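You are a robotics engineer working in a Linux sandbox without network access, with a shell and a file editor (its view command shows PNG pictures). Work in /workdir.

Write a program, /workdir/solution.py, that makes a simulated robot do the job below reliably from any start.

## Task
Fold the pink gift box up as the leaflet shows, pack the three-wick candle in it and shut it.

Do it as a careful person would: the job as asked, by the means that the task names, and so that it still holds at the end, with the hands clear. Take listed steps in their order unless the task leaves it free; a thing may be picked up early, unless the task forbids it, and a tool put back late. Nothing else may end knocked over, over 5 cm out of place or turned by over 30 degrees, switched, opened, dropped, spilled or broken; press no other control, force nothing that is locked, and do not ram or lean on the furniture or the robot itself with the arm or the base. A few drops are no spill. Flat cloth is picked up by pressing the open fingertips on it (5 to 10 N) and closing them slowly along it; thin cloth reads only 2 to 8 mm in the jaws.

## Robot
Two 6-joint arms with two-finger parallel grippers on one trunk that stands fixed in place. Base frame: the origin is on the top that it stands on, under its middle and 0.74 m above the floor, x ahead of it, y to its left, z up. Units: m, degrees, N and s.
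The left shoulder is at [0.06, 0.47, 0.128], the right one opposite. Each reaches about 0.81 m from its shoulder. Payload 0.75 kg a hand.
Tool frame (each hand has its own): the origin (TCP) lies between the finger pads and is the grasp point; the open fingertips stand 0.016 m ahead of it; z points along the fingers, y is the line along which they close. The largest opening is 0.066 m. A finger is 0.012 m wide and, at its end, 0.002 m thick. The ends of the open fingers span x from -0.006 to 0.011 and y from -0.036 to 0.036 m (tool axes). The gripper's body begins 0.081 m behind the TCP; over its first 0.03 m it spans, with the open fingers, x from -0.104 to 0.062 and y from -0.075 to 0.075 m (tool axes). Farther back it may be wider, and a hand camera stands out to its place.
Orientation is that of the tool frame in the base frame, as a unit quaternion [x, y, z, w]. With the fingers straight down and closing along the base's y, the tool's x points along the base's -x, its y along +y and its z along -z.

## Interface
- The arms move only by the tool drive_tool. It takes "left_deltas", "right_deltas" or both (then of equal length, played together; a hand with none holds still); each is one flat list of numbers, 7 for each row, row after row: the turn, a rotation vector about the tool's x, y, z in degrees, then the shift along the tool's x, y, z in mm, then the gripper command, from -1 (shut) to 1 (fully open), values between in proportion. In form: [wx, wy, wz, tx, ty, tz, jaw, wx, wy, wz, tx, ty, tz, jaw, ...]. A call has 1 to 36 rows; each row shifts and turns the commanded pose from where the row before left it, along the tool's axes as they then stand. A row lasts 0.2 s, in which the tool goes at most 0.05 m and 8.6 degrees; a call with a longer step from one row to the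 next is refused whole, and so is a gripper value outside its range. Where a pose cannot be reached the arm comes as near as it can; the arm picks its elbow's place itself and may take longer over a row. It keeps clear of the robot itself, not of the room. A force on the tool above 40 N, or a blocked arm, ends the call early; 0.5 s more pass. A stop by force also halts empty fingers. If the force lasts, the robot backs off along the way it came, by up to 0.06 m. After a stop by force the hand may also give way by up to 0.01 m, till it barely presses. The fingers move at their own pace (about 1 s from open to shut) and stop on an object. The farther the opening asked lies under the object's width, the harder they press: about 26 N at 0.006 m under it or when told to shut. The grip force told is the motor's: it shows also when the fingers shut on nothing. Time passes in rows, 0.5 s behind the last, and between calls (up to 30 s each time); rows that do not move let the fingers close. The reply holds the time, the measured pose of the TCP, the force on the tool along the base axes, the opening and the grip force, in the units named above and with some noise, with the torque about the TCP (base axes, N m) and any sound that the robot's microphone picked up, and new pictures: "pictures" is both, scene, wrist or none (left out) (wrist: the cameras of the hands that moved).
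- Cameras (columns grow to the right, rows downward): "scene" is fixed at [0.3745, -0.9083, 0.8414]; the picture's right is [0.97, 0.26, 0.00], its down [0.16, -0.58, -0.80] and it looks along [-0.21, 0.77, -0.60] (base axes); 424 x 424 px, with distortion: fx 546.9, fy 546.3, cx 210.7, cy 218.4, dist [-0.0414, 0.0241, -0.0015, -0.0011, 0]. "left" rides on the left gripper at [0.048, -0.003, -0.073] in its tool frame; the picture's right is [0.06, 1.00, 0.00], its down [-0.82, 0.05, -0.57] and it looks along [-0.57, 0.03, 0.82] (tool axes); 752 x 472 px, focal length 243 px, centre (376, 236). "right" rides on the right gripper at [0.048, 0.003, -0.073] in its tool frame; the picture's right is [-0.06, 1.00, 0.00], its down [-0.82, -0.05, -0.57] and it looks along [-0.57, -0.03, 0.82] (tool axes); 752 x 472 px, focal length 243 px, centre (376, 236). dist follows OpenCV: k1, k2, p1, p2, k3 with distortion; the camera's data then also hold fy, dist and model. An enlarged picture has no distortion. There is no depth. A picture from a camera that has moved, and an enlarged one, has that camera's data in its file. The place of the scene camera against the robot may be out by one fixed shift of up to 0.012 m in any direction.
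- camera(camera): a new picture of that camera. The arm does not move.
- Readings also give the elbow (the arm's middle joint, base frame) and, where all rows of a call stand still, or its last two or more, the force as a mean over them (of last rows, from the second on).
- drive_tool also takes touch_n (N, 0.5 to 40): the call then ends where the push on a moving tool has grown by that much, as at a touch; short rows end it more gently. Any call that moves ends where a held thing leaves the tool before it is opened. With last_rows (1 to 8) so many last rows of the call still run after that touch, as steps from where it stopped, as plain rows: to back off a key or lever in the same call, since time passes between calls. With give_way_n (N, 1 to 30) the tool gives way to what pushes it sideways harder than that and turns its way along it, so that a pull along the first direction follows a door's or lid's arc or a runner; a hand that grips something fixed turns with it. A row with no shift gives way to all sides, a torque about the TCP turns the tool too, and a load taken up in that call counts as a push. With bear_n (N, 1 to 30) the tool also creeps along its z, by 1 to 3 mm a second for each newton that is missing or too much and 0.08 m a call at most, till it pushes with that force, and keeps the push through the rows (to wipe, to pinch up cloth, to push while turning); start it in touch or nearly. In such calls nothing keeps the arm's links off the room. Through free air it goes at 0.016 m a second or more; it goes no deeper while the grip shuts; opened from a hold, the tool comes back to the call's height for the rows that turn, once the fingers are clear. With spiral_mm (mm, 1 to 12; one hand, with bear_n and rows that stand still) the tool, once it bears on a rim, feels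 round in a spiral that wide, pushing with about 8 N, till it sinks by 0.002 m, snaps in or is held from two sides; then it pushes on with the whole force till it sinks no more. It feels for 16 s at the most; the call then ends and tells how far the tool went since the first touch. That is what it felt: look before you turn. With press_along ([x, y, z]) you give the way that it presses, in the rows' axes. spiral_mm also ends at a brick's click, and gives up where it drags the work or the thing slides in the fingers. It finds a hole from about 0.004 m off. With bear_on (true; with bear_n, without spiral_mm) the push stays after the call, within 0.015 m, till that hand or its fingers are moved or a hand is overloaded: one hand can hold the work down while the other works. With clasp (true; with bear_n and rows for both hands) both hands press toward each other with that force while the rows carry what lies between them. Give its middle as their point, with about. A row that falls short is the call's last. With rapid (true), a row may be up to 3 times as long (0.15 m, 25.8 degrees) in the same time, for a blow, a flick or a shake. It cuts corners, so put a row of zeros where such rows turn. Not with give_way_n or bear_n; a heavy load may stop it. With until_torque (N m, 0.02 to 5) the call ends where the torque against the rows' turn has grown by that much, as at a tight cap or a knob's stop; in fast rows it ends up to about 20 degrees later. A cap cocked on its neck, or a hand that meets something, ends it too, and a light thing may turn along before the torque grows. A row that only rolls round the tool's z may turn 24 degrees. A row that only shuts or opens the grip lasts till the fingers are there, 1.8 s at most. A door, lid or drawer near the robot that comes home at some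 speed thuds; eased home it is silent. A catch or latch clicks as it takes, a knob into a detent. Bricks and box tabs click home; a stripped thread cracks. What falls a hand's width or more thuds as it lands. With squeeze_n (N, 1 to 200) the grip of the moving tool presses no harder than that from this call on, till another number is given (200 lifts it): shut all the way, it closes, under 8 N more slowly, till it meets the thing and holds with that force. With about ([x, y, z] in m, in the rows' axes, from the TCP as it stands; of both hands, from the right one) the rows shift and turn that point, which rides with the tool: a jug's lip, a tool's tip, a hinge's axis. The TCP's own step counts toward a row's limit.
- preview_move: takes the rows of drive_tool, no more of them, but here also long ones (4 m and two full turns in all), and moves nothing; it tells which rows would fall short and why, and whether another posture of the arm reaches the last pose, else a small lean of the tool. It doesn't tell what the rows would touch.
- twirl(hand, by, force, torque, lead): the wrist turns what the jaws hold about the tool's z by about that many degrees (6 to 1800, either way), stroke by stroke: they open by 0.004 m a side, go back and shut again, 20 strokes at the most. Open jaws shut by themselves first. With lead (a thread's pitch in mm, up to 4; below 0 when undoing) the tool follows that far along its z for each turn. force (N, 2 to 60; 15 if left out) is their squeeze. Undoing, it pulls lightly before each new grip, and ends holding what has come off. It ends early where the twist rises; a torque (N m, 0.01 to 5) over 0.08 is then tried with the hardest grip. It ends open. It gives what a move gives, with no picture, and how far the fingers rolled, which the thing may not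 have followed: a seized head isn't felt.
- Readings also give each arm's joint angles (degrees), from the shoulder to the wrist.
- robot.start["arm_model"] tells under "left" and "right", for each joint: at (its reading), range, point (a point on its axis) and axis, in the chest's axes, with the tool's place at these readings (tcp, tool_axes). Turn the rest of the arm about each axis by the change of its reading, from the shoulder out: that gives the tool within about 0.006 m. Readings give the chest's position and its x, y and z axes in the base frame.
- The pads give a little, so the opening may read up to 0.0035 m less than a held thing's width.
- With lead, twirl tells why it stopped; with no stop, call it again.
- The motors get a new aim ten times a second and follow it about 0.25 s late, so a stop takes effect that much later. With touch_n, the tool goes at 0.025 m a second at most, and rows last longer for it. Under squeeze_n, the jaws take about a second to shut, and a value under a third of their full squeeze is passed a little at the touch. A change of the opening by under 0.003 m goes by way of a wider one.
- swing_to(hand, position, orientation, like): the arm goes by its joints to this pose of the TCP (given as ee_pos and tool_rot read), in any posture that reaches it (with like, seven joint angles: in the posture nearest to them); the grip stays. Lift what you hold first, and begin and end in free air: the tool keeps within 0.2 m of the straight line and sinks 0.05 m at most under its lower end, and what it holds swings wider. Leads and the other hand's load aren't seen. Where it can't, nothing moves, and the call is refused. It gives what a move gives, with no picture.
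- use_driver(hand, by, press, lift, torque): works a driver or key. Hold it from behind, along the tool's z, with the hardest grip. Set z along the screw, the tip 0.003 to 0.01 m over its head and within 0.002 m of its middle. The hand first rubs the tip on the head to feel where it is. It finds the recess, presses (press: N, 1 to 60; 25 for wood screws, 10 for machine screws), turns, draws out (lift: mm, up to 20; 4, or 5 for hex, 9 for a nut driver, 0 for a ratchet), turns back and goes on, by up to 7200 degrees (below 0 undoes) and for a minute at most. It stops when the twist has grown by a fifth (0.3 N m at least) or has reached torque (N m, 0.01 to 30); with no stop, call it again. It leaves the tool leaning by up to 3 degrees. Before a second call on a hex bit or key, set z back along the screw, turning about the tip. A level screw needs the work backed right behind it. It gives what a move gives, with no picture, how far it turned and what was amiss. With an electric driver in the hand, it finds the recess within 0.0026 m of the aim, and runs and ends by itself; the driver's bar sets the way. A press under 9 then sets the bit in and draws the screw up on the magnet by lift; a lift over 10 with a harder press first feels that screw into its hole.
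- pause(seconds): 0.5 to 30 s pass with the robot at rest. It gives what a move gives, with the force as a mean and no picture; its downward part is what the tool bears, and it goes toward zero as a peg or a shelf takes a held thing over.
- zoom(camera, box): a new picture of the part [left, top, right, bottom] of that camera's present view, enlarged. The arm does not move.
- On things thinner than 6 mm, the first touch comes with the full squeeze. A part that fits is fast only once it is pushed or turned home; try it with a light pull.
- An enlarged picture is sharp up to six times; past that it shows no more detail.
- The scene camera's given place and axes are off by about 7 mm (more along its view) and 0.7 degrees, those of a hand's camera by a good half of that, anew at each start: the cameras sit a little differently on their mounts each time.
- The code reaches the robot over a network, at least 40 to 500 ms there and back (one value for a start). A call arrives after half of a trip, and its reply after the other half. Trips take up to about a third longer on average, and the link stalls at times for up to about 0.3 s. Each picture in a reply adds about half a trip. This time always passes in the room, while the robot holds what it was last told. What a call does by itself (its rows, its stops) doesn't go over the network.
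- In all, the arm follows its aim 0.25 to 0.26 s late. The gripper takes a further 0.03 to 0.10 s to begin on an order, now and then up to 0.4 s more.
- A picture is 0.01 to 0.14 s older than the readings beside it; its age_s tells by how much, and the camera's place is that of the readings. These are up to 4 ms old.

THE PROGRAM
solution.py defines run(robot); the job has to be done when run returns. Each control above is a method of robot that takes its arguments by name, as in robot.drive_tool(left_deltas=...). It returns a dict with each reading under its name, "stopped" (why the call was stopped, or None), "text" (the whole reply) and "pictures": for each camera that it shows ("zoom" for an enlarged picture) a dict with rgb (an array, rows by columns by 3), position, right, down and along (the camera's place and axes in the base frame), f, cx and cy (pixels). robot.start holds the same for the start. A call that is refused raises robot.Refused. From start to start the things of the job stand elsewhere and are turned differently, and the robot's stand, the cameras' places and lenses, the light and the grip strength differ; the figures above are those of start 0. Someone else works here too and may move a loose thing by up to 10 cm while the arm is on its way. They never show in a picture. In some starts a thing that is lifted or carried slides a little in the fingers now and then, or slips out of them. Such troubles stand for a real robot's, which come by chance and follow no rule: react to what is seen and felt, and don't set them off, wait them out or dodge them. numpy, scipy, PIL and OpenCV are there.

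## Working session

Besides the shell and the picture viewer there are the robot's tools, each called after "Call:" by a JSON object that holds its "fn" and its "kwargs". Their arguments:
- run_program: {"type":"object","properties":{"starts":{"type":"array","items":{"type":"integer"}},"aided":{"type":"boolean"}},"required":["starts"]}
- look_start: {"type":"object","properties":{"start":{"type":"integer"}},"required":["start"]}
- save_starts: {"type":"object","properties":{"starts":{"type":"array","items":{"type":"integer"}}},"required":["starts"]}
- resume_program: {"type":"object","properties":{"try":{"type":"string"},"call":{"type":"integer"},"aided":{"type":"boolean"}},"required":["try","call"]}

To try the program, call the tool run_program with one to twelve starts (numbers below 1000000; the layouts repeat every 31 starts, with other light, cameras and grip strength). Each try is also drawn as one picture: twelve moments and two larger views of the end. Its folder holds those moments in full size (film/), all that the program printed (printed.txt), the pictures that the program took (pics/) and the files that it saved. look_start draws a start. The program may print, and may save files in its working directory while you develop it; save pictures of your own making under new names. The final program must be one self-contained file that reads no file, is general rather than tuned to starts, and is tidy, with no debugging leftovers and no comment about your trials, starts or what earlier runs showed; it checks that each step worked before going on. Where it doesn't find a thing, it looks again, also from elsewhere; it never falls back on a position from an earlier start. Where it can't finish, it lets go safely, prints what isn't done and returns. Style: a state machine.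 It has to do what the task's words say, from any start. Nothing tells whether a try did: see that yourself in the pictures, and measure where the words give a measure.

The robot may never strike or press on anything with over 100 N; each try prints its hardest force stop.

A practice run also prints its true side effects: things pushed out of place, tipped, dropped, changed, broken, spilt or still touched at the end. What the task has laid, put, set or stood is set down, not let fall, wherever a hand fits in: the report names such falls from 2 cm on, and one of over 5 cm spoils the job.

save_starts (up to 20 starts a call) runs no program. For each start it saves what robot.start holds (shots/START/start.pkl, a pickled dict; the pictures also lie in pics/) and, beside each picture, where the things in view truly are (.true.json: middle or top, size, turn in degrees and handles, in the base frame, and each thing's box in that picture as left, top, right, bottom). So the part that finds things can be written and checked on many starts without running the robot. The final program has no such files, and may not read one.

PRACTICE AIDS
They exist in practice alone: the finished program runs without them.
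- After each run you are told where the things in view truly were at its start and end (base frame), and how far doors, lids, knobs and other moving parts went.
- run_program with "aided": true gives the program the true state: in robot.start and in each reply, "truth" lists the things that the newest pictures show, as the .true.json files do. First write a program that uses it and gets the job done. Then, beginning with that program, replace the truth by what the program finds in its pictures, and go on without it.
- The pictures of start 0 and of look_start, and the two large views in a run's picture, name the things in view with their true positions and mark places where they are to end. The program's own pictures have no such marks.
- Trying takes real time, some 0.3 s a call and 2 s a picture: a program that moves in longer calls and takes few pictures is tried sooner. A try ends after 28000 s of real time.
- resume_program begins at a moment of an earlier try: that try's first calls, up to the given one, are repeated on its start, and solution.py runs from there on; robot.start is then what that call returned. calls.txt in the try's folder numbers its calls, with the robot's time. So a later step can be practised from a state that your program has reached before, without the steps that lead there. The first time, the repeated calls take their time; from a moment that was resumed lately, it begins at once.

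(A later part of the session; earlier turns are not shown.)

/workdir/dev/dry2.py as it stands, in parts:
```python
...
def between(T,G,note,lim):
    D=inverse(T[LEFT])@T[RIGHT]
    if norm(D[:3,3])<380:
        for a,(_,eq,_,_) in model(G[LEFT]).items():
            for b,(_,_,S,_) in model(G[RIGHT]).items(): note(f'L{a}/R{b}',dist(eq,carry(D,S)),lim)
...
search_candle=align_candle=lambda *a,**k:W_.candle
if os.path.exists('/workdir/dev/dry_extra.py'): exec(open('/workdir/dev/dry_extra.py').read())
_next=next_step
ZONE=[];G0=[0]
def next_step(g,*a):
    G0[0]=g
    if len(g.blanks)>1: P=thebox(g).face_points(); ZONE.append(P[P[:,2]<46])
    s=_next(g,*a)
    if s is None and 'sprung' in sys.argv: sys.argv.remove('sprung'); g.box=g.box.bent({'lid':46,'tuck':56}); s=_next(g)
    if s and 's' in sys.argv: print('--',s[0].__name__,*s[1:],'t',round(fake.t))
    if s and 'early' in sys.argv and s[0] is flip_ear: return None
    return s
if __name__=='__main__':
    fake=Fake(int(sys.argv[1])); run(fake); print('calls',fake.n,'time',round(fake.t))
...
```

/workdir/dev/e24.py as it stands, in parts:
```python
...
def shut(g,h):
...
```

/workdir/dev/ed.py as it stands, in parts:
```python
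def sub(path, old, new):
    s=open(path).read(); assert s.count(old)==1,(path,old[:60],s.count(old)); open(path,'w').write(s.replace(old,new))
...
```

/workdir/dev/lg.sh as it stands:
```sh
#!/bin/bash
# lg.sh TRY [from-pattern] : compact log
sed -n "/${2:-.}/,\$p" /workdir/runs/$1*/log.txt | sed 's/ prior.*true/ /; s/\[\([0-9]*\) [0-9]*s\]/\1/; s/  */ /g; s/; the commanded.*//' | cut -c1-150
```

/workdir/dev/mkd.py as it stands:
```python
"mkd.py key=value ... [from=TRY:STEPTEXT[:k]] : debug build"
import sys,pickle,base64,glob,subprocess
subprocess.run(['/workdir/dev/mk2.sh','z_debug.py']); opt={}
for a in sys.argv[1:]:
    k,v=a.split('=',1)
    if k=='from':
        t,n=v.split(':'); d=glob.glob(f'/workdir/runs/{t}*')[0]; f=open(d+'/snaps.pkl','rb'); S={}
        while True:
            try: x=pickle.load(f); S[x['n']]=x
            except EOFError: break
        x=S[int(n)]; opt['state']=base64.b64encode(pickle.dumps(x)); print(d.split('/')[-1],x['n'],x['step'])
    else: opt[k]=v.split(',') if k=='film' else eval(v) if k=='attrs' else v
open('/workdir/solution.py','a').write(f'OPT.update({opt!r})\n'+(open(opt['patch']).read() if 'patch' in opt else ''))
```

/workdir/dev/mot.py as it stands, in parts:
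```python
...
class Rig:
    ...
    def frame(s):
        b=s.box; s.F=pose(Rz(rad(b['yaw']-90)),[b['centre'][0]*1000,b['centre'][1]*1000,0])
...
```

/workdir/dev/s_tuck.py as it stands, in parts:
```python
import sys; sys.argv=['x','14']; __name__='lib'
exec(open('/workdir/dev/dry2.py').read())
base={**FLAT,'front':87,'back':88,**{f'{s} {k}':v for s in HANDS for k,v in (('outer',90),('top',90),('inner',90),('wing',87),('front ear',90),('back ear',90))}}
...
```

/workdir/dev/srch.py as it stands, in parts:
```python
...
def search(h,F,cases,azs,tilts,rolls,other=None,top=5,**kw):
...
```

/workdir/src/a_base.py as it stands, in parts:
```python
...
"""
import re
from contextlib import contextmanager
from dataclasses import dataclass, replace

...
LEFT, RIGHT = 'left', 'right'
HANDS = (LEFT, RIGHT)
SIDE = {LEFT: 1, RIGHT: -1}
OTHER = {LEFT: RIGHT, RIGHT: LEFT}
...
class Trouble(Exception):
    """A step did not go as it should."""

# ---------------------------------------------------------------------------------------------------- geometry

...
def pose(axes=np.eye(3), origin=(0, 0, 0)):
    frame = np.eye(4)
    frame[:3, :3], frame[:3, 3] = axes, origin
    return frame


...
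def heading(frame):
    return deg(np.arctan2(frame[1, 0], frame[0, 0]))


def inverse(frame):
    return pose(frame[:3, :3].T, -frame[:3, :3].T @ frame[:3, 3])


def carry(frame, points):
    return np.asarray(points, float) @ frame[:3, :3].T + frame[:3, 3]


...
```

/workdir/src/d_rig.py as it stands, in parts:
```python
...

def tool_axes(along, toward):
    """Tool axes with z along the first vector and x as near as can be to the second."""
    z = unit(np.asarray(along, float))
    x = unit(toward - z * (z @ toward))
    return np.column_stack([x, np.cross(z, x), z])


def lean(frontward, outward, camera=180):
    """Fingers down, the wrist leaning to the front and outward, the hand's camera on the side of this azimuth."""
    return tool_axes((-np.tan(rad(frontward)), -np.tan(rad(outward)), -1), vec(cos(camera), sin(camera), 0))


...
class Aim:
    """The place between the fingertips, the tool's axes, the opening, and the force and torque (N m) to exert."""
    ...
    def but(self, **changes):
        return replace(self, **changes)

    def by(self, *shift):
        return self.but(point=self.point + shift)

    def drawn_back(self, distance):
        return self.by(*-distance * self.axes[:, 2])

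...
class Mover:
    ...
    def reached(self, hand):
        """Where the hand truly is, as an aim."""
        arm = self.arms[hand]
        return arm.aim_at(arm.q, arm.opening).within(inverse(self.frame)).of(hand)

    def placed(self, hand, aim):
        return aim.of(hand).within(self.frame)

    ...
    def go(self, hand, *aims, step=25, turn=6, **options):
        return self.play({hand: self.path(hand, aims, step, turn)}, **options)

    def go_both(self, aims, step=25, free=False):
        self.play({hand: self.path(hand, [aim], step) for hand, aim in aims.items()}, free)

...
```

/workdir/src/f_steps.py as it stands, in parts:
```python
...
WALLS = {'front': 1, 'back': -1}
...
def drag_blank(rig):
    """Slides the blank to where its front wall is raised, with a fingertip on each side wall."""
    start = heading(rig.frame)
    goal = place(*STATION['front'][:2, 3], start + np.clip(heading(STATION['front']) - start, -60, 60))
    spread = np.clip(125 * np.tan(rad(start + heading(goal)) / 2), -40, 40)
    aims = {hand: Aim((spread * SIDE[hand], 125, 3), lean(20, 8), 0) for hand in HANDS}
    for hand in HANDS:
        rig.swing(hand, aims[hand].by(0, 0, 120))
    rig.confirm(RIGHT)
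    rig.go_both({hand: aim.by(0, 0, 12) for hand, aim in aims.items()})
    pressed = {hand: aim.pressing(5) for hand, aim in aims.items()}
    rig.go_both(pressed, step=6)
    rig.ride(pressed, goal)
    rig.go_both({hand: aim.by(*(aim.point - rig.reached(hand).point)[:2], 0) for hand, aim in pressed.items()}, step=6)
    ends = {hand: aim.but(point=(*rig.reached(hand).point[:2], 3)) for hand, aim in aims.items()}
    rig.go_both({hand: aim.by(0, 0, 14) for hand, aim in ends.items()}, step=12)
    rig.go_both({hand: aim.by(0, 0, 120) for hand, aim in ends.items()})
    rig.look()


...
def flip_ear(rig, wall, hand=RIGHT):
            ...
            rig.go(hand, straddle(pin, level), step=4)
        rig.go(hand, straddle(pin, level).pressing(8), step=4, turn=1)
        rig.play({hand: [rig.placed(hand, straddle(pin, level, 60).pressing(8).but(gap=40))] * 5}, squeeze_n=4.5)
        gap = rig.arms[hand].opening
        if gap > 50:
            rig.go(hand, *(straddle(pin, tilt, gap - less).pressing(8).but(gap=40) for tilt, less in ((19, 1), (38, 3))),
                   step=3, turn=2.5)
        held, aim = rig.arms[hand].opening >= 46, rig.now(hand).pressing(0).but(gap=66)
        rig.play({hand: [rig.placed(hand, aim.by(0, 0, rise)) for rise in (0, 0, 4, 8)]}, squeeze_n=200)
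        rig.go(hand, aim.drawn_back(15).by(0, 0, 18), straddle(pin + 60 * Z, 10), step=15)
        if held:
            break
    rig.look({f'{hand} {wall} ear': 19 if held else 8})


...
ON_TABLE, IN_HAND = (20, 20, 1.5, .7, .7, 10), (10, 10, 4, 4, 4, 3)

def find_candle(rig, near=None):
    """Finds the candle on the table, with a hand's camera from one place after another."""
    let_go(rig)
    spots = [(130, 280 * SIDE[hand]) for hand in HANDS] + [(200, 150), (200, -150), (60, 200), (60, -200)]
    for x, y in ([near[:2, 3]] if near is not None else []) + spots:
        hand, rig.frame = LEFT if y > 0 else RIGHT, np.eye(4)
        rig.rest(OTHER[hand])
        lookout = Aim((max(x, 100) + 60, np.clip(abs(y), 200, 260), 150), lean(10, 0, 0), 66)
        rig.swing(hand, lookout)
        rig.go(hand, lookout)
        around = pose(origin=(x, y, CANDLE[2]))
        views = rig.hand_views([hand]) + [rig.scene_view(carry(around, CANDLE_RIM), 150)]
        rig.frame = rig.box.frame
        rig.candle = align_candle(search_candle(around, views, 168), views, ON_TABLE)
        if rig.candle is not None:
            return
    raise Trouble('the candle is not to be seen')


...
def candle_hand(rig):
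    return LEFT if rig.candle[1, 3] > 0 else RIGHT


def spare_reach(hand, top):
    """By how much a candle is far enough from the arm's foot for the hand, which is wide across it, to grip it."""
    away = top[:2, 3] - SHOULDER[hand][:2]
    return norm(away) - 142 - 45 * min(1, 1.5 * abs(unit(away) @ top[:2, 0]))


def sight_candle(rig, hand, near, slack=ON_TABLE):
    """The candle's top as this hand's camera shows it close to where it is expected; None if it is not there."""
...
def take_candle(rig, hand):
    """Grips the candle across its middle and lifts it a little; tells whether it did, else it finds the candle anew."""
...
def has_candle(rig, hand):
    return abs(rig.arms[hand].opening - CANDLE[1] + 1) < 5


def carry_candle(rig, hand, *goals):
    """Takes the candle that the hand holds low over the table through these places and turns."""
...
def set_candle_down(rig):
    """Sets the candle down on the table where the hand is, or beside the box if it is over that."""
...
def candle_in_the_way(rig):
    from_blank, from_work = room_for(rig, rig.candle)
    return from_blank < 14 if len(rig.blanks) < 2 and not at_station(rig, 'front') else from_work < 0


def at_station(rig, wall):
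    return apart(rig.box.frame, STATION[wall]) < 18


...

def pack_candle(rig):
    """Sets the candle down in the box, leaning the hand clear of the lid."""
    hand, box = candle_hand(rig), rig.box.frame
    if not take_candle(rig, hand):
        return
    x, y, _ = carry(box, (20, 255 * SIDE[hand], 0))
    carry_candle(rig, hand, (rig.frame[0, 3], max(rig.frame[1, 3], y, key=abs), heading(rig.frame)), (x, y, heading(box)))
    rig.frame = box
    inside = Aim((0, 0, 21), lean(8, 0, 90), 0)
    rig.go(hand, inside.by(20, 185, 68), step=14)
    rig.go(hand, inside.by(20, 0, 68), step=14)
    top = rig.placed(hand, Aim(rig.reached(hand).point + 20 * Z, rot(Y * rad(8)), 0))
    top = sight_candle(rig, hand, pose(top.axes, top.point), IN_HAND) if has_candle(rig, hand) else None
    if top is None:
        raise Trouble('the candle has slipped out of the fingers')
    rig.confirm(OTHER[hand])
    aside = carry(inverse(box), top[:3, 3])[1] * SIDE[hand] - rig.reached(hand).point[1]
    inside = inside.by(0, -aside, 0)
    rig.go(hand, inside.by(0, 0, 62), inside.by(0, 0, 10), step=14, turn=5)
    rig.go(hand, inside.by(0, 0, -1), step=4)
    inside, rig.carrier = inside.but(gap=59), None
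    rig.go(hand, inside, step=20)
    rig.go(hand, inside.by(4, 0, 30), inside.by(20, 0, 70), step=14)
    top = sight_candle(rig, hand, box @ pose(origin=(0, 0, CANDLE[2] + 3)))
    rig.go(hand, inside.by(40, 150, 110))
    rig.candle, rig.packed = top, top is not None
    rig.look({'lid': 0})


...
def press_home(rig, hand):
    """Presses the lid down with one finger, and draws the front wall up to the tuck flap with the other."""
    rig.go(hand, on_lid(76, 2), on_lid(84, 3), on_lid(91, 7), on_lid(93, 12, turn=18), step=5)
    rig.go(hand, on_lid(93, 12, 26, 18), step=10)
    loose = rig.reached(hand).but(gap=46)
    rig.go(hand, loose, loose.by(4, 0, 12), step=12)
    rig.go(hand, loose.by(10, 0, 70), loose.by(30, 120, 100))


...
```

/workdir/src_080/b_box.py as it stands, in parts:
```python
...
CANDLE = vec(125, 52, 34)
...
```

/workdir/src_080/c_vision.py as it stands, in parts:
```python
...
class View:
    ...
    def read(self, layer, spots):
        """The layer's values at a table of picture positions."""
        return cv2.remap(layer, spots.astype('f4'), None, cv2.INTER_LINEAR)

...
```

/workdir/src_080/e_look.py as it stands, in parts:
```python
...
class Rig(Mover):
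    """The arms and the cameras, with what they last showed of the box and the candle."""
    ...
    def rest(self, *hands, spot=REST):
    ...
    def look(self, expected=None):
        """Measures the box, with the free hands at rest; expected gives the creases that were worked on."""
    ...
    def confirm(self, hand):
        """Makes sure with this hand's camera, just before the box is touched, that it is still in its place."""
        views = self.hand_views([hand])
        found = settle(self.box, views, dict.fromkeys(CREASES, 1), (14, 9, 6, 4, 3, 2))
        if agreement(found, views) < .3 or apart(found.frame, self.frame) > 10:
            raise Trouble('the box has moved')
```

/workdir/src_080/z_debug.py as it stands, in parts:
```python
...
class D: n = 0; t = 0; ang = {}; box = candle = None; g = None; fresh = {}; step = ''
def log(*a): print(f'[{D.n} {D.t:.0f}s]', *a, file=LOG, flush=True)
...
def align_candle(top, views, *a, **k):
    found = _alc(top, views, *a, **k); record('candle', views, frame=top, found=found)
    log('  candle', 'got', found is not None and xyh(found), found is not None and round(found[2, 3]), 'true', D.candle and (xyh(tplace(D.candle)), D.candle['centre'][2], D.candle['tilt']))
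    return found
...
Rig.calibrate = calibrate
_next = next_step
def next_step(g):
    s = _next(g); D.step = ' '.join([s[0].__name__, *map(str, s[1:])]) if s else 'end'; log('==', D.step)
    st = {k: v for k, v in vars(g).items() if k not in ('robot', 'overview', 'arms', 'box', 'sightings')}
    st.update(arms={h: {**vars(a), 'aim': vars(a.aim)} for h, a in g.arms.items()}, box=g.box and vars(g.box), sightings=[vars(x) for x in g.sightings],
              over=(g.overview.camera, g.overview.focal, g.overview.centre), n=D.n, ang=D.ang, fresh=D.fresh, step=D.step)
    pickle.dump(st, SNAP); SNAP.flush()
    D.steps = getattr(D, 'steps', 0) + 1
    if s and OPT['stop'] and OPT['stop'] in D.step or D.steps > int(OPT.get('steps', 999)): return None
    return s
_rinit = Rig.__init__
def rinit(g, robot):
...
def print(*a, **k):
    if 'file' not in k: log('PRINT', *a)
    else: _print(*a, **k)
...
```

Call:
{"fn": "resume_program", "kwargs": {"try": "084_start14", "call": 34, "aided": true}}

```text
start 14: the program ran to its end; ended at 106 s after 13 calls; force stops 0; side effects: gift trough was dropped, not set down; three-wick candle was let fall 11 cm into its place; picture: runs/085_start14/film.png
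truly, at the start (base frame, m): pink gift box middle [0.252, 0.057, 0.002], turned 97.0 degrees; three-wick candle middle [0.1, 0.235, 0.017], turned 116.0 degrees; pink gift box inside top [0.248, 0.056, 0.003], turned 97.0 degrees; pink gift box left outer wall middle [0.266, -0.057, 0.002], turned to -0.0 degrees (shut 90.0, open 0.0); pink gift box left front ear middle [0.344, -0.041, 0.002], turned to -0.0 degrees (shut 90.0, open 0.0); pink gift box front wall middle [0.331, 0.067, 0.002], turned to 0.0 degrees (shut 90.0, open 0.0); pink gift box left wall top middle [0.27, -0.087, 0.002], turned to 0.0 degrees (shut 90.0, open 0.0); pink gift box left inner wall middle [0.273, -0.116, 0.002], turned to 0.0 degrees (shut 90.0, open 0.0); pink gift box left back ear middle [0.187, -0.061, 0.002], turned to 0.0 degrees (shut 90.0, open 0.0); pink gift box back wall middle [0.172, 0.047, 0.002], turned to -0.0 degrees (shut 90.0, open 0.0); pink gift box right front ear middle [0.317, 0.174, 0.002], turned to -0.0 degrees (shut 90.0, open 0.0); pink gift box right outer wall middle [0.237, 0.171, 0.002], turned to -0.0 degrees (shut 90.0, open 0.0); pink gift box left lid wing middle [0.104, -0.058, 0.002], turned to 0.0 degrees (shut 90.0, open 0.0); pink gift box lid middle [0.094, 0.037, 0.002], turned to -0.0 degrees (shut 90.0, open 0.0); pink gift box right back ear middle [0.16, 0.155, 0.002], turned to 0.0 degrees (shut 90.0, open 0.0); pink gift box right wall top middle [0.234, 0.201, 0.002], turned to 0.0 degrees (shut 90.0, open 0.0)
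truly, at the end (base frame, m): pink gift box middle [0.252, 0.057, 0.002], turned 97.0 degrees; three-wick candle middle [0.272, 0.088, 0.02], turned -173.0 degrees; pink gift box inside top [0.248, 0.056, 0.003], turned 97.0 degrees; pink gift box right wall top middle [0.234, 0.201, 0.002], turned to 0.0 degrees (shut 90.0, open 0.0); pink gift box right inner wall middle [0.231, 0.23, 0.002], turned to 0.0 degrees (shut 90.0, open 0.0); pink gift box right outer wall middle [0.238, 0.171, 0.002], turned to 0.2 degrees (shut 90.0, open 0.0); pink gift box right front ear middle [0.317, 0.174, 0.002], turned to 0.0 degrees (shut 90.0, open 0.0); pink gift box left inner wall middle [0.274, -0.116, 0.002], turned to -0.0 degrees (shut 90.0, open 0.0); pink gift box right back ear middle [0.16, 0.155, 0.002], turned to 0.0 degrees (shut 90.0, open 0.0); pink gift box left wall top middle [0.27, -0.087, 0.002], turned to -0.0 degrees (shut 90.0, open 0.0); pink gift box left outer wall middle [0.266, -0.057, 0.002], turned to 0.0 degrees (shut 90.0, open 0.0); pink gift box left back ear middle [0.187, -0.061, 0.002], turned to 0.0 degrees (shut 90.0, open 0.0); pink gift box front wall middle [0.332, 0.067, 0.002], turned to 0.0 degrees (shut 90.0, open 0.0); pink gift box back wall middle [0.172, 0.047, 0.002], turned to 0.0 degrees (shut 90.0, open 0.0); pink gift box right lid wing middle [0.081, 0.132, 0.002], turned to 0.0 degrees (shut 90.0, open 0.0); pink gift box left front ear middle [0.344, -0.041, 0.002], turned to 0.0 degrees (shut 90.0, open 0.0)
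truly, parts that move: pink gift box left outer wall turns from 90 (shut) to 0 (open) degrees: -0 at the start, -0 to -0 on the way, 0 at the end; pink gift box left front ear turns from 90 (shut) to 0 (open) degrees: -0 at the start, -0 to -0 on the way, 0 at the end; pink gift box front wall turns from 90 (shut) to 0 (open) degrees: 0 at the start, 0 to 0 on the way, 0 at the end; pink gift box left wall top turns from 90 (shut) to 0 (open) degrees: 0 at the start, 0 to 0 on the way, -0 at the end; pink gift box left inner wall turns from 90 (shut) to 0 (open) degrees: 0 at the start, 0 to 0 on the way, -0 at the end; pink gift box left back ear turns from 90 (shut) to 0 (open) degrees: 0 at the start, 0 to 0 on the way, 0 at the end; pink gift box back wall turns from 90 (shut) to 0 (open) degrees: -0 at the start, -0 to -0 on the way, 0 at the end; pink gift box right front ear turns from 90 (shut) to 0 (open) degrees: -0 at the start, -0 to -0 on the way, 0 at the end
```

```bash
cd /workdir && sed -n '419,422p' runs/084_start14/calls.txt; wc -l runs/084_start14/calls.txt; grep -n '^\[421' runs/084_start14/log.txt | cut -c1-80
```

```text
419 986.9 s swing_to
420 988.0 s drive_tool
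421 988.6 s zoom
422 995.0 s swing_to
453 runs/084_start14/calls.txt
30:[421 988s]   track 3 prior [216.0, -6.3, 0.4] got [215.2, -4.9, 0.3] true [21
32:[421 988s] == shut_lid right
```

Call:
{"fn": "resume_program", "kwargs": {"try": "084_start14", "call": 421, "aided": true}}

```text
start 14: the program ran to its end; ended at 1076 s after 37 calls; force stops 0; side effects: none; picture: runs/086_start14/film.png
truly, at the start (base frame, m): pink gift box middle [0.252, 0.057, 0.002], turned 97.0 degrees; three-wick candle middle [0.1, 0.235, 0.017], turned 116.0 degrees; pink gift box inside top [0.248, 0.056, 0.003], turned 97.0 degrees; pink gift box left outer wall middle [0.266, -0.057, 0.002], turned to -0.0 degrees (shut 90.0, open 0.0); pink gift box left front ear middle [0.344, -0.041, 0.002], turned to -0.0 degrees (shut 90.0, open 0.0); pink gift box front wall middle [0.331, 0.067, 0.002], turned to 0.0 degrees (shut 90.0, open 0.0); pink gift box left wall top middle [0.27, -0.087, 0.002], turned to 0.0 degrees (shut 90.0, open 0.0); pink gift box left inner wall middle [0.273, -0.116, 0.002], turned to 0.0 degrees (shut 90.0, open 0.0); pink gift box left back ear middle [0.187, -0.061, 0.002], turned to 0.0 degrees (shut 90.0, open 0.0); pink gift box back wall middle [0.172, 0.047, 0.002], turned to -0.0 degrees (shut 90.0, open 0.0); pink gift box right front ear middle [0.317, 0.174, 0.002], turned to -0.0 degrees (shut 90.0, open 0.0); pink gift box right outer wall middle [0.237, 0.171, 0.002], turned to -0.0 degrees (shut 90.0, open 0.0); pink gift box left lid wing middle [0.104, -0.058, 0.002], turned to 0.0 degrees (shut 90.0, open 0.0); pink gift box lid middle [0.094, 0.037, 0.002], turned to -0.0 degrees (shut 90.0, open 0.0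); pink gift box right back ear middle [0.16, 0.155, 0.002], turned to 0.0 degrees (shut 90.0, open 0.0); pink gift box right wall top middle [0.234, 0.201, 0.002], turned to 0.0 degrees (shut 90.0, open 0.0)
truly, at the end (base frame, m): pink gift box middle [0.215, -0.003, 0.001], turned 90.0 degrees; pink gift box left wall top middle [0.215, -0.089, 0.055], turned to 88.5 degrees (shut 90.0, open 0.0); pink gift box right wall top middle [0.215, 0.082, 0.055], turned to 87.7 degrees (shut 90.0, open 0.0); pink gift box left outer wall middle [0.215, -0.092, 0.028], turned to 89.4 degrees (shut 90.0, open 0.0); pink gift box left inner wall middle [0.215, -0.085, 0.029], turned to 90.8 degrees (shut 90.0, open 0.0); pink gift box left lid wing middle [0.212, -0.081, 0.033], turned to 88.8 degrees (shut 90.0, open 0.0); pink gift box right outer wall middle [0.215, 0.085, 0.028], turned to 89.4 degrees (shut 90.0, open 0.0); pink gift box right inner wall middle [0.215, 0.078, 0.029], turned to 91.6 degrees (shut 90.0, open 0.0); pink gift box right lid wing middle [0.212, 0.074, 0.033], turned to 88.8 degrees (shut 90.0, open 0.0); pink gift box lid middle [0.212, -0.003, 0.052], turned to 94.2 degrees (shut 90.0, open 0.0); pink gift box front wall middle [0.269, -0.003, 0.028], turned to 89.0 degrees (shut 90.0, open 0.0); pink gift box tuck flap middle [0.265, -0.003, 0.027], turned to 84.9 degrees (shut 90.0, open 0.0); pink gift box back wall middle [0.16, -0.003, 0.028], turned to 88.3 degrees (shut 90.0, open 0.0)
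truly, parts that move: pink gift box left outer wall turns from 90 (shut) to 0 (open) degrees: -0 at the start, -0 to 89.5 on the way, 89.4 at the end; pink gift box left front ear turns from 90 (shut) to 0 (open) degrees: -0 at the start, -0 to 89.5 on the way, 89.4 at the end; pink gift box front wall turns from 90 (shut) to 0 (open) degrees: 0 at the start, 0 to 91.5 on the way, 89 at the end; pink gift box left wall top turns from 90 (shut) to 0 (open) degrees: 0 at the start, 0 to 88.6 on the way, 88.5 at the end; pink gift box left inner wall turns from 90 (shut) to 0 (open) degrees: 0 at the start, 0 to 90.8 on the way, 90.8 at the end; pink gift box left back ear turns from 90 (shut) to 0 (open) degrees: 0 at the start, 0 to 89.5 on the way, 89.5 at the end; pink gift box back wall turns from 90 (shut) to 0 (open) degrees: -0 at the start, -0 to 91.4 on the way, 88.3 at the end; pink gift box right front ear turns from 90 (shut) to 0 (open) degrees: -0 at the start, -0 to 90 on the way, 89.4 at the end
```

```bash
cd /workdir && dev/lg.sh 086 | grep -v 'confirm\|let_go\|steadied' | cut -c1-120 | head -40
```

```text
421 == bend_flap right tuck
423 . hold:1228 | l g66 e[0,2,-5] F[-7,8,-6]
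424 . hold:1229 | l g30 e[0,0,-2] F[3,-2,3]
425 . hold:1230 | l g9 e[-1,0,-5] F[2,0,6]
426 . hold:1238 | l g9 e[-1,0,-4] F[1,-5,16]
427 . hold:1239 | r g66 e[0,-1,-1] F[4,4,-2]
428 track 2 [217.0, -3.0, 1.0] cpu 1.4 agree 0.52 
 saw fro=92 bac=91 lid=-5 tuc=35 Lfear=90 Lbear=90 Lwin=88 Lout=90 Ltop=90 Linn=90 Rfear=90 Rbear=90 Rwin=88 Rout=90 Rto
430 . bend_flap:1627 | r g32 e[0,1,-1] F[-4,-7,1]
431 . bend_flap:1628 lid=-7 | r g2 e[-1,0,-1] F[-3,-8,2]
432 . bend_flap:1631 tuc=64 | r g2 e[1,0,-1] F[1,-1,0]
433 . bend_flap:1633 lid=-4 tuc=55 | r g28 e[0,-1,-2] F[8,8,-2]
435 . bend_flap:1634 | r g66 e[0,0,-3] F[6,3,-2]
436 track 2 [217.0, -3.0, 1.0] cpu 3.6 agree 0.52 
 saw tuc=60 | off tuc=5
436 == shut_lid right
444 . shut_lid:1725 | r g31 e[1,0,0] F[1,0,6]
445 STOP go stopped in row 25 (right hand): the held thing left the tool
445 . shut_lid:1729 lid=72 tuc=103 box[215.0, -3.0, 0.0] | r g38 e[-3,1,2] F[-6,-12,-1]
446 . shut_lid:1729 | l g0 e[-3,0,-1] F[0,4,15]
447 . shut_lid:1729 lid=78 tuc=100 | r g38 e[-2,0,-7] F[10,12,2]
448 . shut_lid:1735 | r g40 e[-3,0,-9] F[5,10,-1]
449 . press_home:1742 fro=89 lid=91 tuc=88 | r g61 e[-4,1,0] F[-8,0,19]
450 . press_home:1743 | r g42 e[3,1,-3] F[6,11,25]
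451 . press_home:1745 lid=94 tuc=85 | r g46 e[-3,-1,-5] F[-3,-4,-5]
452 . press_home:1746 bac=88 | r g46 e[-1,-2,-6] F[9,10,1]
457 . shut_lid:1737 | l g66 e[-1,2,-6] F[0,0,-7] | r g66 e[0,0,-3] F[5,5,-2]
458 track 3 [215.0, -3.0, 0.0] cpu 7.8 agree 0.55 
 saw fro=90 lid=89 tuc=90 | off lid=-5 tuc=5
458 == end
458 PRINT The candle is packed and the box is shut.
458 finished Rout=89 Rfear=89 fro=89 Rtop=88 Rinn=91 Rbear=89 bac=88 Lfear=89 Lout=89 Rwin=89 lid=94 Lbear=89 Ltop=88 Li
```

```bash
cd /workdir && for d in runs/079_start* runs/080_start*; do echo -n "${d#runs/} "; python3 - $d <<'E'
import sys,re
L=open(sys.argv[1]+'/log.txt').read().split('\n'); out=[]; on=0
for l in L:
    if '== ' in l: on='drag_blank' in l
    if on and 'drag_blank' in l and ' r g0' in l and 'F[' in l:
        F=re.findall(r'F\[(.*?)\]',l); m=max(sum(int(x)**2 for x in f.split(','))**.5 for f in F); b=re.search(r'box\[(.*?)\]',l)
        if m>24 or b: out.append(f"{b[1].replace('.0','').replace(' ','') if b else ''}({m:.0f}N "+' '.join(re.findall(r'e\[(.*?),-?\d+\]',l))+')')
    if on and 'track' in l: out.append('got'+re.search(r'got \[(.*?)\]',l)[1].replace(' ','')+' |')
    if 'start [' in l: out.append(re.search(r'start \[(.*?)\]',l)[1].replace('.0','').replace(' ',''))
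print(*out)
E
done
```

```text
079_start1 188,-5,-10 got191.1,-6.0,-8.6 | 174,-10,1(25N 16,1 -5,4) 168,-10,6(27N 13,3 -4,7) got173.7,-9.9,7.3 |
079_start10 180,45,21 got174.7,45.7,20.4 | 177,-3,10(27N -1,11 7,-2) 176,-9,8(34N 0,14 8,2) got171.4,-9.3,7.7 |
079_start19 162,-87,-23 got162.0,-87.6,-22.5 | (24N -1,2 1,3) 173,-21,2(27N 8,-4 -6,9) 172,-15,4(30N 10,-3 -5,10) got172.0,-14.9,4.6 |
079_start2 148,5,23 got152.5,6.3,22.7 | (24N 2,2 0,2) 161,-7,14(26N -8,6 7,-1) 164,-10,11(25N -7,6 9,0) got169.3,-8.0,10.0 |
079_start22 162,-7,2
079_start3 131,4,9 got127.2,5.3,9.8 | 166,-9,7(20N -6,7 -7,2) 171,-11,7(30N -6,12 -8,7) got168.8,-10.2,7.7 |
079_start4 222,-18,-26 got220.4,-17.1,-25.5 | 185,-11,-1(26N 14,1 -5,7) 180,-9,3(29N 13,3 -5,11) got178.3,-7.9,3.8 |
079_start5 183,41,-36 got187.9,45.4,-35.7 | 170,-11,0(31N 17,5 -5,7) 164,-15,5(28N 14,5 -2,13) 162,-15,7(13N 2,1 0,2) got167.9,-9.3,6.6 |
080_start12 232,-35,-16 191,-18,1(25N 15,-1 0,11) 183,-15,5(29N 15,3 1,15) 182,-13,5(14N 3,0 0,2) got176.8,-10.6,5.0 |
080_start14 252,57,7 187,1,7(22N 11,4 8,-1) 181,-2,7(25N 15,6 10,2) 179,-3,7(8N 0,1 2,1) got180.2,-3.9,6.6 |
080_start15 185,-85,17 173,-23,11(23N 0,-2 3,9) 173,-21,10(24N 1,-3 5,10) got172.8,-18.6,9.7 |
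080_start16 121,-88,-5 167,-23,6(27N -1,-3 -6,9) 170,-17,7(35N 0,-1 -6,14) got171.3,-13.2,7.0 |
080_start18 168,48,35 171,-3,13(36N -5,11 6,1) 171,-7,11(10N -5,16 7,4) got169.9,-6.1,10.5 |
080_start20 222,-19,3 187,-13,7(24N 15,1 14,7) 173,-12,8(25N 14,5 15,10) 170,-11,8(7N 2,1 2,2) got170.7,-10.6,7.3 |
```

```bash
cd /workdir && for d in runs/079_start* runs/080_start*; do echo -n "${d#runs/} "; sed -n '/== pack_candle/,/== bend/p' $d/log.txt | grep -E ' candle got' | tail -2 | sed 's/.*candle got//; s/\.0//g; s/ true//' | tr '\n' '|'; echo; done; cat runs/080_start18/printed.txt | head; ls runs/080_start18/film
```

```text
079_start1  [240.4, -9.2, -0.4] 105 ([232, -9, -1], 089, 8)| [218.1, -8.4, -0.3] 37 ([212, -8, -1], 02, 0)|
079_start10  [240.2, -3.3, -0.2] 104 ([242, -2, 0], 089, 8)| [218.6, -4.8, -0.6] 36 ([223, -4, 0], 02, 0)|
079_start19  [241.6, -3.4, -0.6] 101 ([238, -1, -1], 085, 8)| [218.6, -4.4, -0.3] 37 ([217, -2, 0], 02, 0)|
079_start2  [239.7, -8.4, -0.4] 103 ([233, -9, -180], 087, 8)| [218.3, -8.6, 0.1] 37 ([213, -8, -180], 02, 0)|
079_start22  [240, -7.1, -0.2] 99 ([234, -5, -180], 083, 8)| [217.7, -9.7, -0.1] 36 ([214, -7, -180], 02, 0)|
079_start3  [239.1, -6.3, 0.1] 107 ([241, -6, -180], 091, 8)| [237.2, 195.5, 1] 34 ([243, 195, -180], 017, 0)|
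079_start4  [240.4, -4.3, 0.3] 103 ([239, -5, -180], 087, 8)| [217, -7, -0.2] 36 ([218, -7, 179], 02, 0)|
079_start5  [233.9, -5.1, 0.7] 102 ([224, -8, -179], 086, 9)| [214.4, -5.5, 0.1] 36 ([207, -8, -180], 02, 0)|
080_start12  [237.9, -4.3, -0] 103 ([240, -6, 0], 087, 8)| [217.3, -6.1, 0.4] 37 ([221, -7, 1], 02, 0)|
080_start14  [239.6, -7.3, 0.6] 103 ([238, -5, 1], 088, 8)| [217.7, -4.7, 0.1] 36 ([219, -2, 1], 02, 0)|
080_start15  [236.9, -5.9, 0.4] 103 ([235, -6, -179], 087, 9)| [214.7, -7, 0.2] 37 ([215, -7, -179], 02, 0)|
080_start16  [240.5, -7.6, -0.3] 103 ([237, -8, 179], 087, 8)| [218.7, -8.4, -0] 37 ([218, -9, -180], 02, 0)|
080_start18  [238.7, -5.6, 0.2] 105 ([238, -3, 1], 089, 8)| [217.4, -7.2, 0.2] 36 ([219, -4, 1], 02, 0)|
080_start20  [241.1, -8.2, 0.1] 103 ([241, -8, -180], 088, 8)| [216.8, -10, -0.3] 36 ([218, -10, -180], 02, 0)|
00_0s.png
01_40s.png
02_65s.png
03_103s.png
04_151s.png
05_196s.png
06_278s.png
07_345s.png
08_483s.png
09_666s.png
10_747s.png
11_872s.png
```

```bash
cd /workdir && cat > src/g_main.py <<'E'
# ----------------------------------------------------------------------------------------------- state machine
# Each state has a function that names the step, with its arguments, that the things as last seen still need, or
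# None once the state's goal is met. Every step ends with a look, so a step that has failed is named again.

def back_away(rig):
    """Lets go, and takes both hands up and out to their places of rest."""
    set_candle_down(rig)
    rig.holder, rig.frame = None, np.eye(4)
    for hand in HANDS:
        aim = rig.reached(hand)
        aim = aim.but(gap=min(66, aim.gap + 20))
        if aim.point[2] < 140 or aim.point[1] < 150:
            out = aim.drawn_back(40)
            out = out.but(point=(*out.point[:2], max(out.point[2], 110)))
            rig.go(hand, aim, step=20, squeeze_n=FULL_GRIP)
            rig.go(hand, aim.drawn_back(40), out, out.by(20, max(0, 190 - out.point[1]), 30), step=14)
        rig.rest(hand)


def recover(rig):
    """After trouble: backs away and measures the whole box anew."""
    back_away(rig)
    if rig.blanks:
        rig.frame = rig.box.frame
        rig.look(rig.box.angles)
    rig.upset = False


def with_candle(rig, action):
    """That step, unless the candle must first be brought to where it can be gripped."""
    return action if spare_reach(candle_hand(rig), rig.candle) > 0 else draw_candle_out,


def rolled_sides(rig):
    return [side for side in HANDS if rig.box.angles[f'{side} outer'] > 80 and rig.box.angles[f'{side} top'] > 55]


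def finding(rig):
    if not rig.blanks:
        return find_blank,
    if rig.candle is None:
        return find_candle,


def clearing(rig):
    if len(rig.seated) < 2 and candle_in_the_way(rig):
        return with_candle(rig, park_candle)


def raising_walls(rig):
    angles = rig.box.angles
    if angles['front'] < 50:
        if not at_station(rig, 'front'):
            return drag_blank,
        if len(rig.blanks) < 2:
            return survey_again,
    elif angles['back'] < 50 and not at_station(rig, 'back'):
        return slide_to_back_station,
    for wall in WALLS:
        if angles[wall] < 50:
            return (raise_wall if angles[f'right {wall} ear'] > 12 else flip_ear), wall


def folding_ears(rig):
    for side in HANDS:
        for wall in WALLS:
            if side not in rolled_sides(rig) and rig.box.angles[f'{side} {wall} ear'] < 65:
                return fold_ear, side, wall


def closing_sides(rig):
    angles, rolled = rig.box.angles, rolled_sides(rig)
    for side in (RIGHT, LEFT):
        if not rolled and angles['back'] < 84:
            return right_back_wall, side
        if side not in rolled:
            return (roll_side if angles[f'{side} outer'] > 25 else raise_side), side
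        if side not in rig.seated:
            return (squeeze_side if side in rig.pressed else seat_side), side


def packing(rig):
    if not rig.packed:
        return with_candle(rig, pack_candle)


def folding_flaps(rig):
    angles = rig.box.angles
    if angles['lid'] > 62:
        return None
    if angles['lid'] > 27:
        return open_lid, RIGHT
    for side in HANDS:
        if angles[f'{side} wing'] < 35:
            return bend_flap, side, 'wing'
        if angles[f'{side} wing'] < 78:
            return fold_wing, side
    if angles['tuck'] < 48:
        return bend_flap, RIGHT, 'tuck'


def shutting(rig):
    angles = rig.box.angles
    if angles['lid'] + angles['back'] < 177.5:
        return (press_lid if angles['lid'] > 62 else shut_lid), RIGHT


STATES = {finding: 'find the blank and the candle',
          clearing: 'take the candle out of the way',
          raising_walls: 'raise the front and the back wall',
          folding_ears: 'fold the four ears in',
          closing_sides: 'roll the sides over the ears until their tabs click',
          packing: 'set the candle in the box',
          folding_flaps: 'fold the wings and the tuck flap of the lid',
          shutting: 'shut the lid'}
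USUAL_TRIES = 4
MORE_TRIES = {find_candle: 6, draw_candle_out: 6, park_candle: 6, pack_candle: 6, flip_ear: 7, right_back_wall: 6,
              seat_side: 6, recover: 15}


def transition(rig, state):
    """The next state and its step: the first state whose goal is not met, or none. Trouble is cleared up first."""
    if rig.upset:
        return state, (recover,)
    for state in STATES:
        if step := state(rig):
            return state, step
    return None, None


def give_up(rig, state):
    rig.stops = 0
    try:
        back_away(rig)
    except Trouble as trouble:
        print(f'back_away: {trouble}')
    goals = list(STATES.values())
    print('Not done:', '; '.join(goals[goals.index(STATES[state]):]))


def run(robot):
    rig, tries = Rig(robot), Counter()
    state, step = transition(rig, finding)
    while state:
        action, *arguments = step
        tries[step] += 1
        if tries[step] > MORE_TRIES.get(action, USUAL_TRIES):
            return give_up(rig, state)
        rig.stops = 0
        try:
            action(rig, *arguments)
        except Trouble as trouble:
            print(f'{action.__name__}: {trouble}')
            rig.upset = True
        state, step = transition(rig, state)
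    print('The candle is packed and the box is shut.')
E
python3 - <<'E'
exec(open('dev/ed.py').read())
sub('/workdir/src/a_base.py','import re\n','import re\nfrom collections import Counter\n')
sub(R,"def tool_axes(","FULL_GRIP = 200\n\n\ndef tool_axes(")
sub(F,"squeeze_n=200","squeeze_n=FULL_GRIP")
sub(F,"    rig.go_both({hand: aim.by(*(aim.point - rig.reached(hand).point)[:2], 0) for hand, aim in pressed.items()}, step=6)\n",
"    lag = {hand: np.clip(aim.point - rig.reached(hand).point, (-16, -3, 0), (16, 3, 0)) for hand, aim in aims.items()}\n    rig.go_both({hand: aim.by(*lag[hand]) for hand, aim in pressed.items()}, step=6)\n")
sub(F,"    rig.go(hand, loose, loose.by(4, 0, 12), step=12)\n","    rig.go(hand, loose.by(2, 0, 2), loose.by(4, 0, 12), step=12)\n")
between(F,"def pack_candle(","# ------",'''def pack_candle(rig):
    """Brings the candle up beside the box, sees how it lies in the hand, and sets it in, leaning clear of the lid."""
    hand, box = candle_hand(rig), rig.box.frame
    if not take_candle(rig, hand):
        return
    x, y, _ = carry(box, (20, 255 * SIDE[hand], 0))
    carry_candle(rig, hand, (rig.frame[0, 3], max(rig.frame[1, 3], y, key=abs), heading(rig.frame)), (x, y, heading(box)))
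    rig.frame = box
    grip = rig.placed(hand, rig.reached(hand)).point
    top = sight_candle(rig, hand, pose(box[:3, :3], grip + 20 * Z), IN_HAND)
    if top is None:
        raise Trouble('the candle does not lie well in the fingers')
    rig.confirm(OTHER[hand])
    inside = Aim((0, (grip - top[:3, 3]) @ box[:3, 1] * SIDE[hand], 21), lean(8, 0, 90), 0)
    rig.go(hand, inside.by(20, 185, 68), inside.by(16, 0, 68), inside.by(0, 0, 62), step=16)
    if not has_candle(rig, hand):
        raise Trouble('the candle has slipped out of the fingers')
    rig.go(hand, inside.by(0, 0, 10), step=14)
    rig.go(hand, inside.by(0, 0, -1), step=4)
    inside, rig.carrier = inside.but(gap=59), None
    rig.go(hand, inside, step=20)
    rig.go(hand, inside.by(4, 0, 30), inside.by(20, 0, 70), step=14)
    note_candle(rig, sight_candle(rig, hand, box @ pose(origin=(0, 0, CANDLE[2] + 3))))
    rig.go(hand, inside.by(40, 150, 110))
    rig.look({'lid': 0})


''')
sub(F,'''def find_candle(rig, near=None):''','''def note_candle(rig, top):
    """Keeps the place of the candle's top, or None, and whether that is within the walls of the folded box."""
    rig.candle = top
    rig.packed = top is not None and len(rig.seated) == 2 and all(abs(carry(inverse(rig.box.frame), top[:3, 3])) < 45)


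def find_candle(rig, near=None):''')
sub(F,"+ [(200, 150), (200, -150), (60, 200), (60, -200)]","+ [(200, 100), (200, -100), (60, 200), (60, -200)]")
sub(F,"        rig.candle = align_candle(search_candle(around, views, 168), views, ON_TABLE)\n","        note_candle(rig, align_candle(search_candle(around, views, 168), views, ON_TABLE))\n")
Zd='/workdir/src/z_debug.py'
sub(Zd,"_next = next_step\ndef next_step(g):\n    s = _next(g); D.step","_next = transition\ndef transition(g, state):\n    state, s = _next(g, state); D.step")
sub(Zd,"999)): return None\n    return s\n","999)): return None, None\n    return state, s\n")
Dr='/workdir/dev/dry2.py'
sub(Dr,"_next=next_step","_next=transition")
sub(Dr,"def next_step(g,*a):","def transition(g,*a):")
sub(Dr,"    s=_next(g,*a)\n","    state,s=_next(g,*a)\n")
sub(Dr,"s=_next(g)\n","state,s=_next(g,*a)\n")
sub(Dr,"flip_ear: return None\n    return s\n","flip_ear: return None,None\n    return state,s\n")
E
dev/mk2.sh; python3 dev/dry2.py 21 s | sed -n '/-- pack/,$p' | cut -c1-170 | head -30; python3 dev/mkd.py
```

```text
-- pack_candle t 596
#226 move pack_candle:1603 l:rail/tuck=3
#227 move pack_candle:1606 l:rail/lid=-1 l:rail/tuck=2
#228 move pack_candle:1607 l:rail/lid=-1 l:rail/tuck=6
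#229 move pack_candle:1609 l:rail/lid=-0 l:f+/front=4 l:rail/tuck=10
-- bend_flap left wing t 640
#234 move bend_flap:1623>hold:1234 r:f+/candle=7
-- fold_wing left t 674
#245 move fold_wing:1696 l:cam/tuck=8
-- bend_flap right wing t 694
#249 move bend_flap:1623>hold:1229>let_go:1220 r:f+/candle=7
#252 move bend_flap:1623>hold:1234 l:f-/candle=7
-- fold_wing right t 735
#263 move fold_wing:1696 r:cam/tuck=8
-- bend_flap right tuck t 755
-- shut_lid right t 777
#273 move shut_lid:1732>steadied:1649>let_go:1220 l:f-/candle=7
#281 move shut_lid:1744 r:rail/tuck=1
The candle is packed and the box is shut.
calls 289 time 826
```

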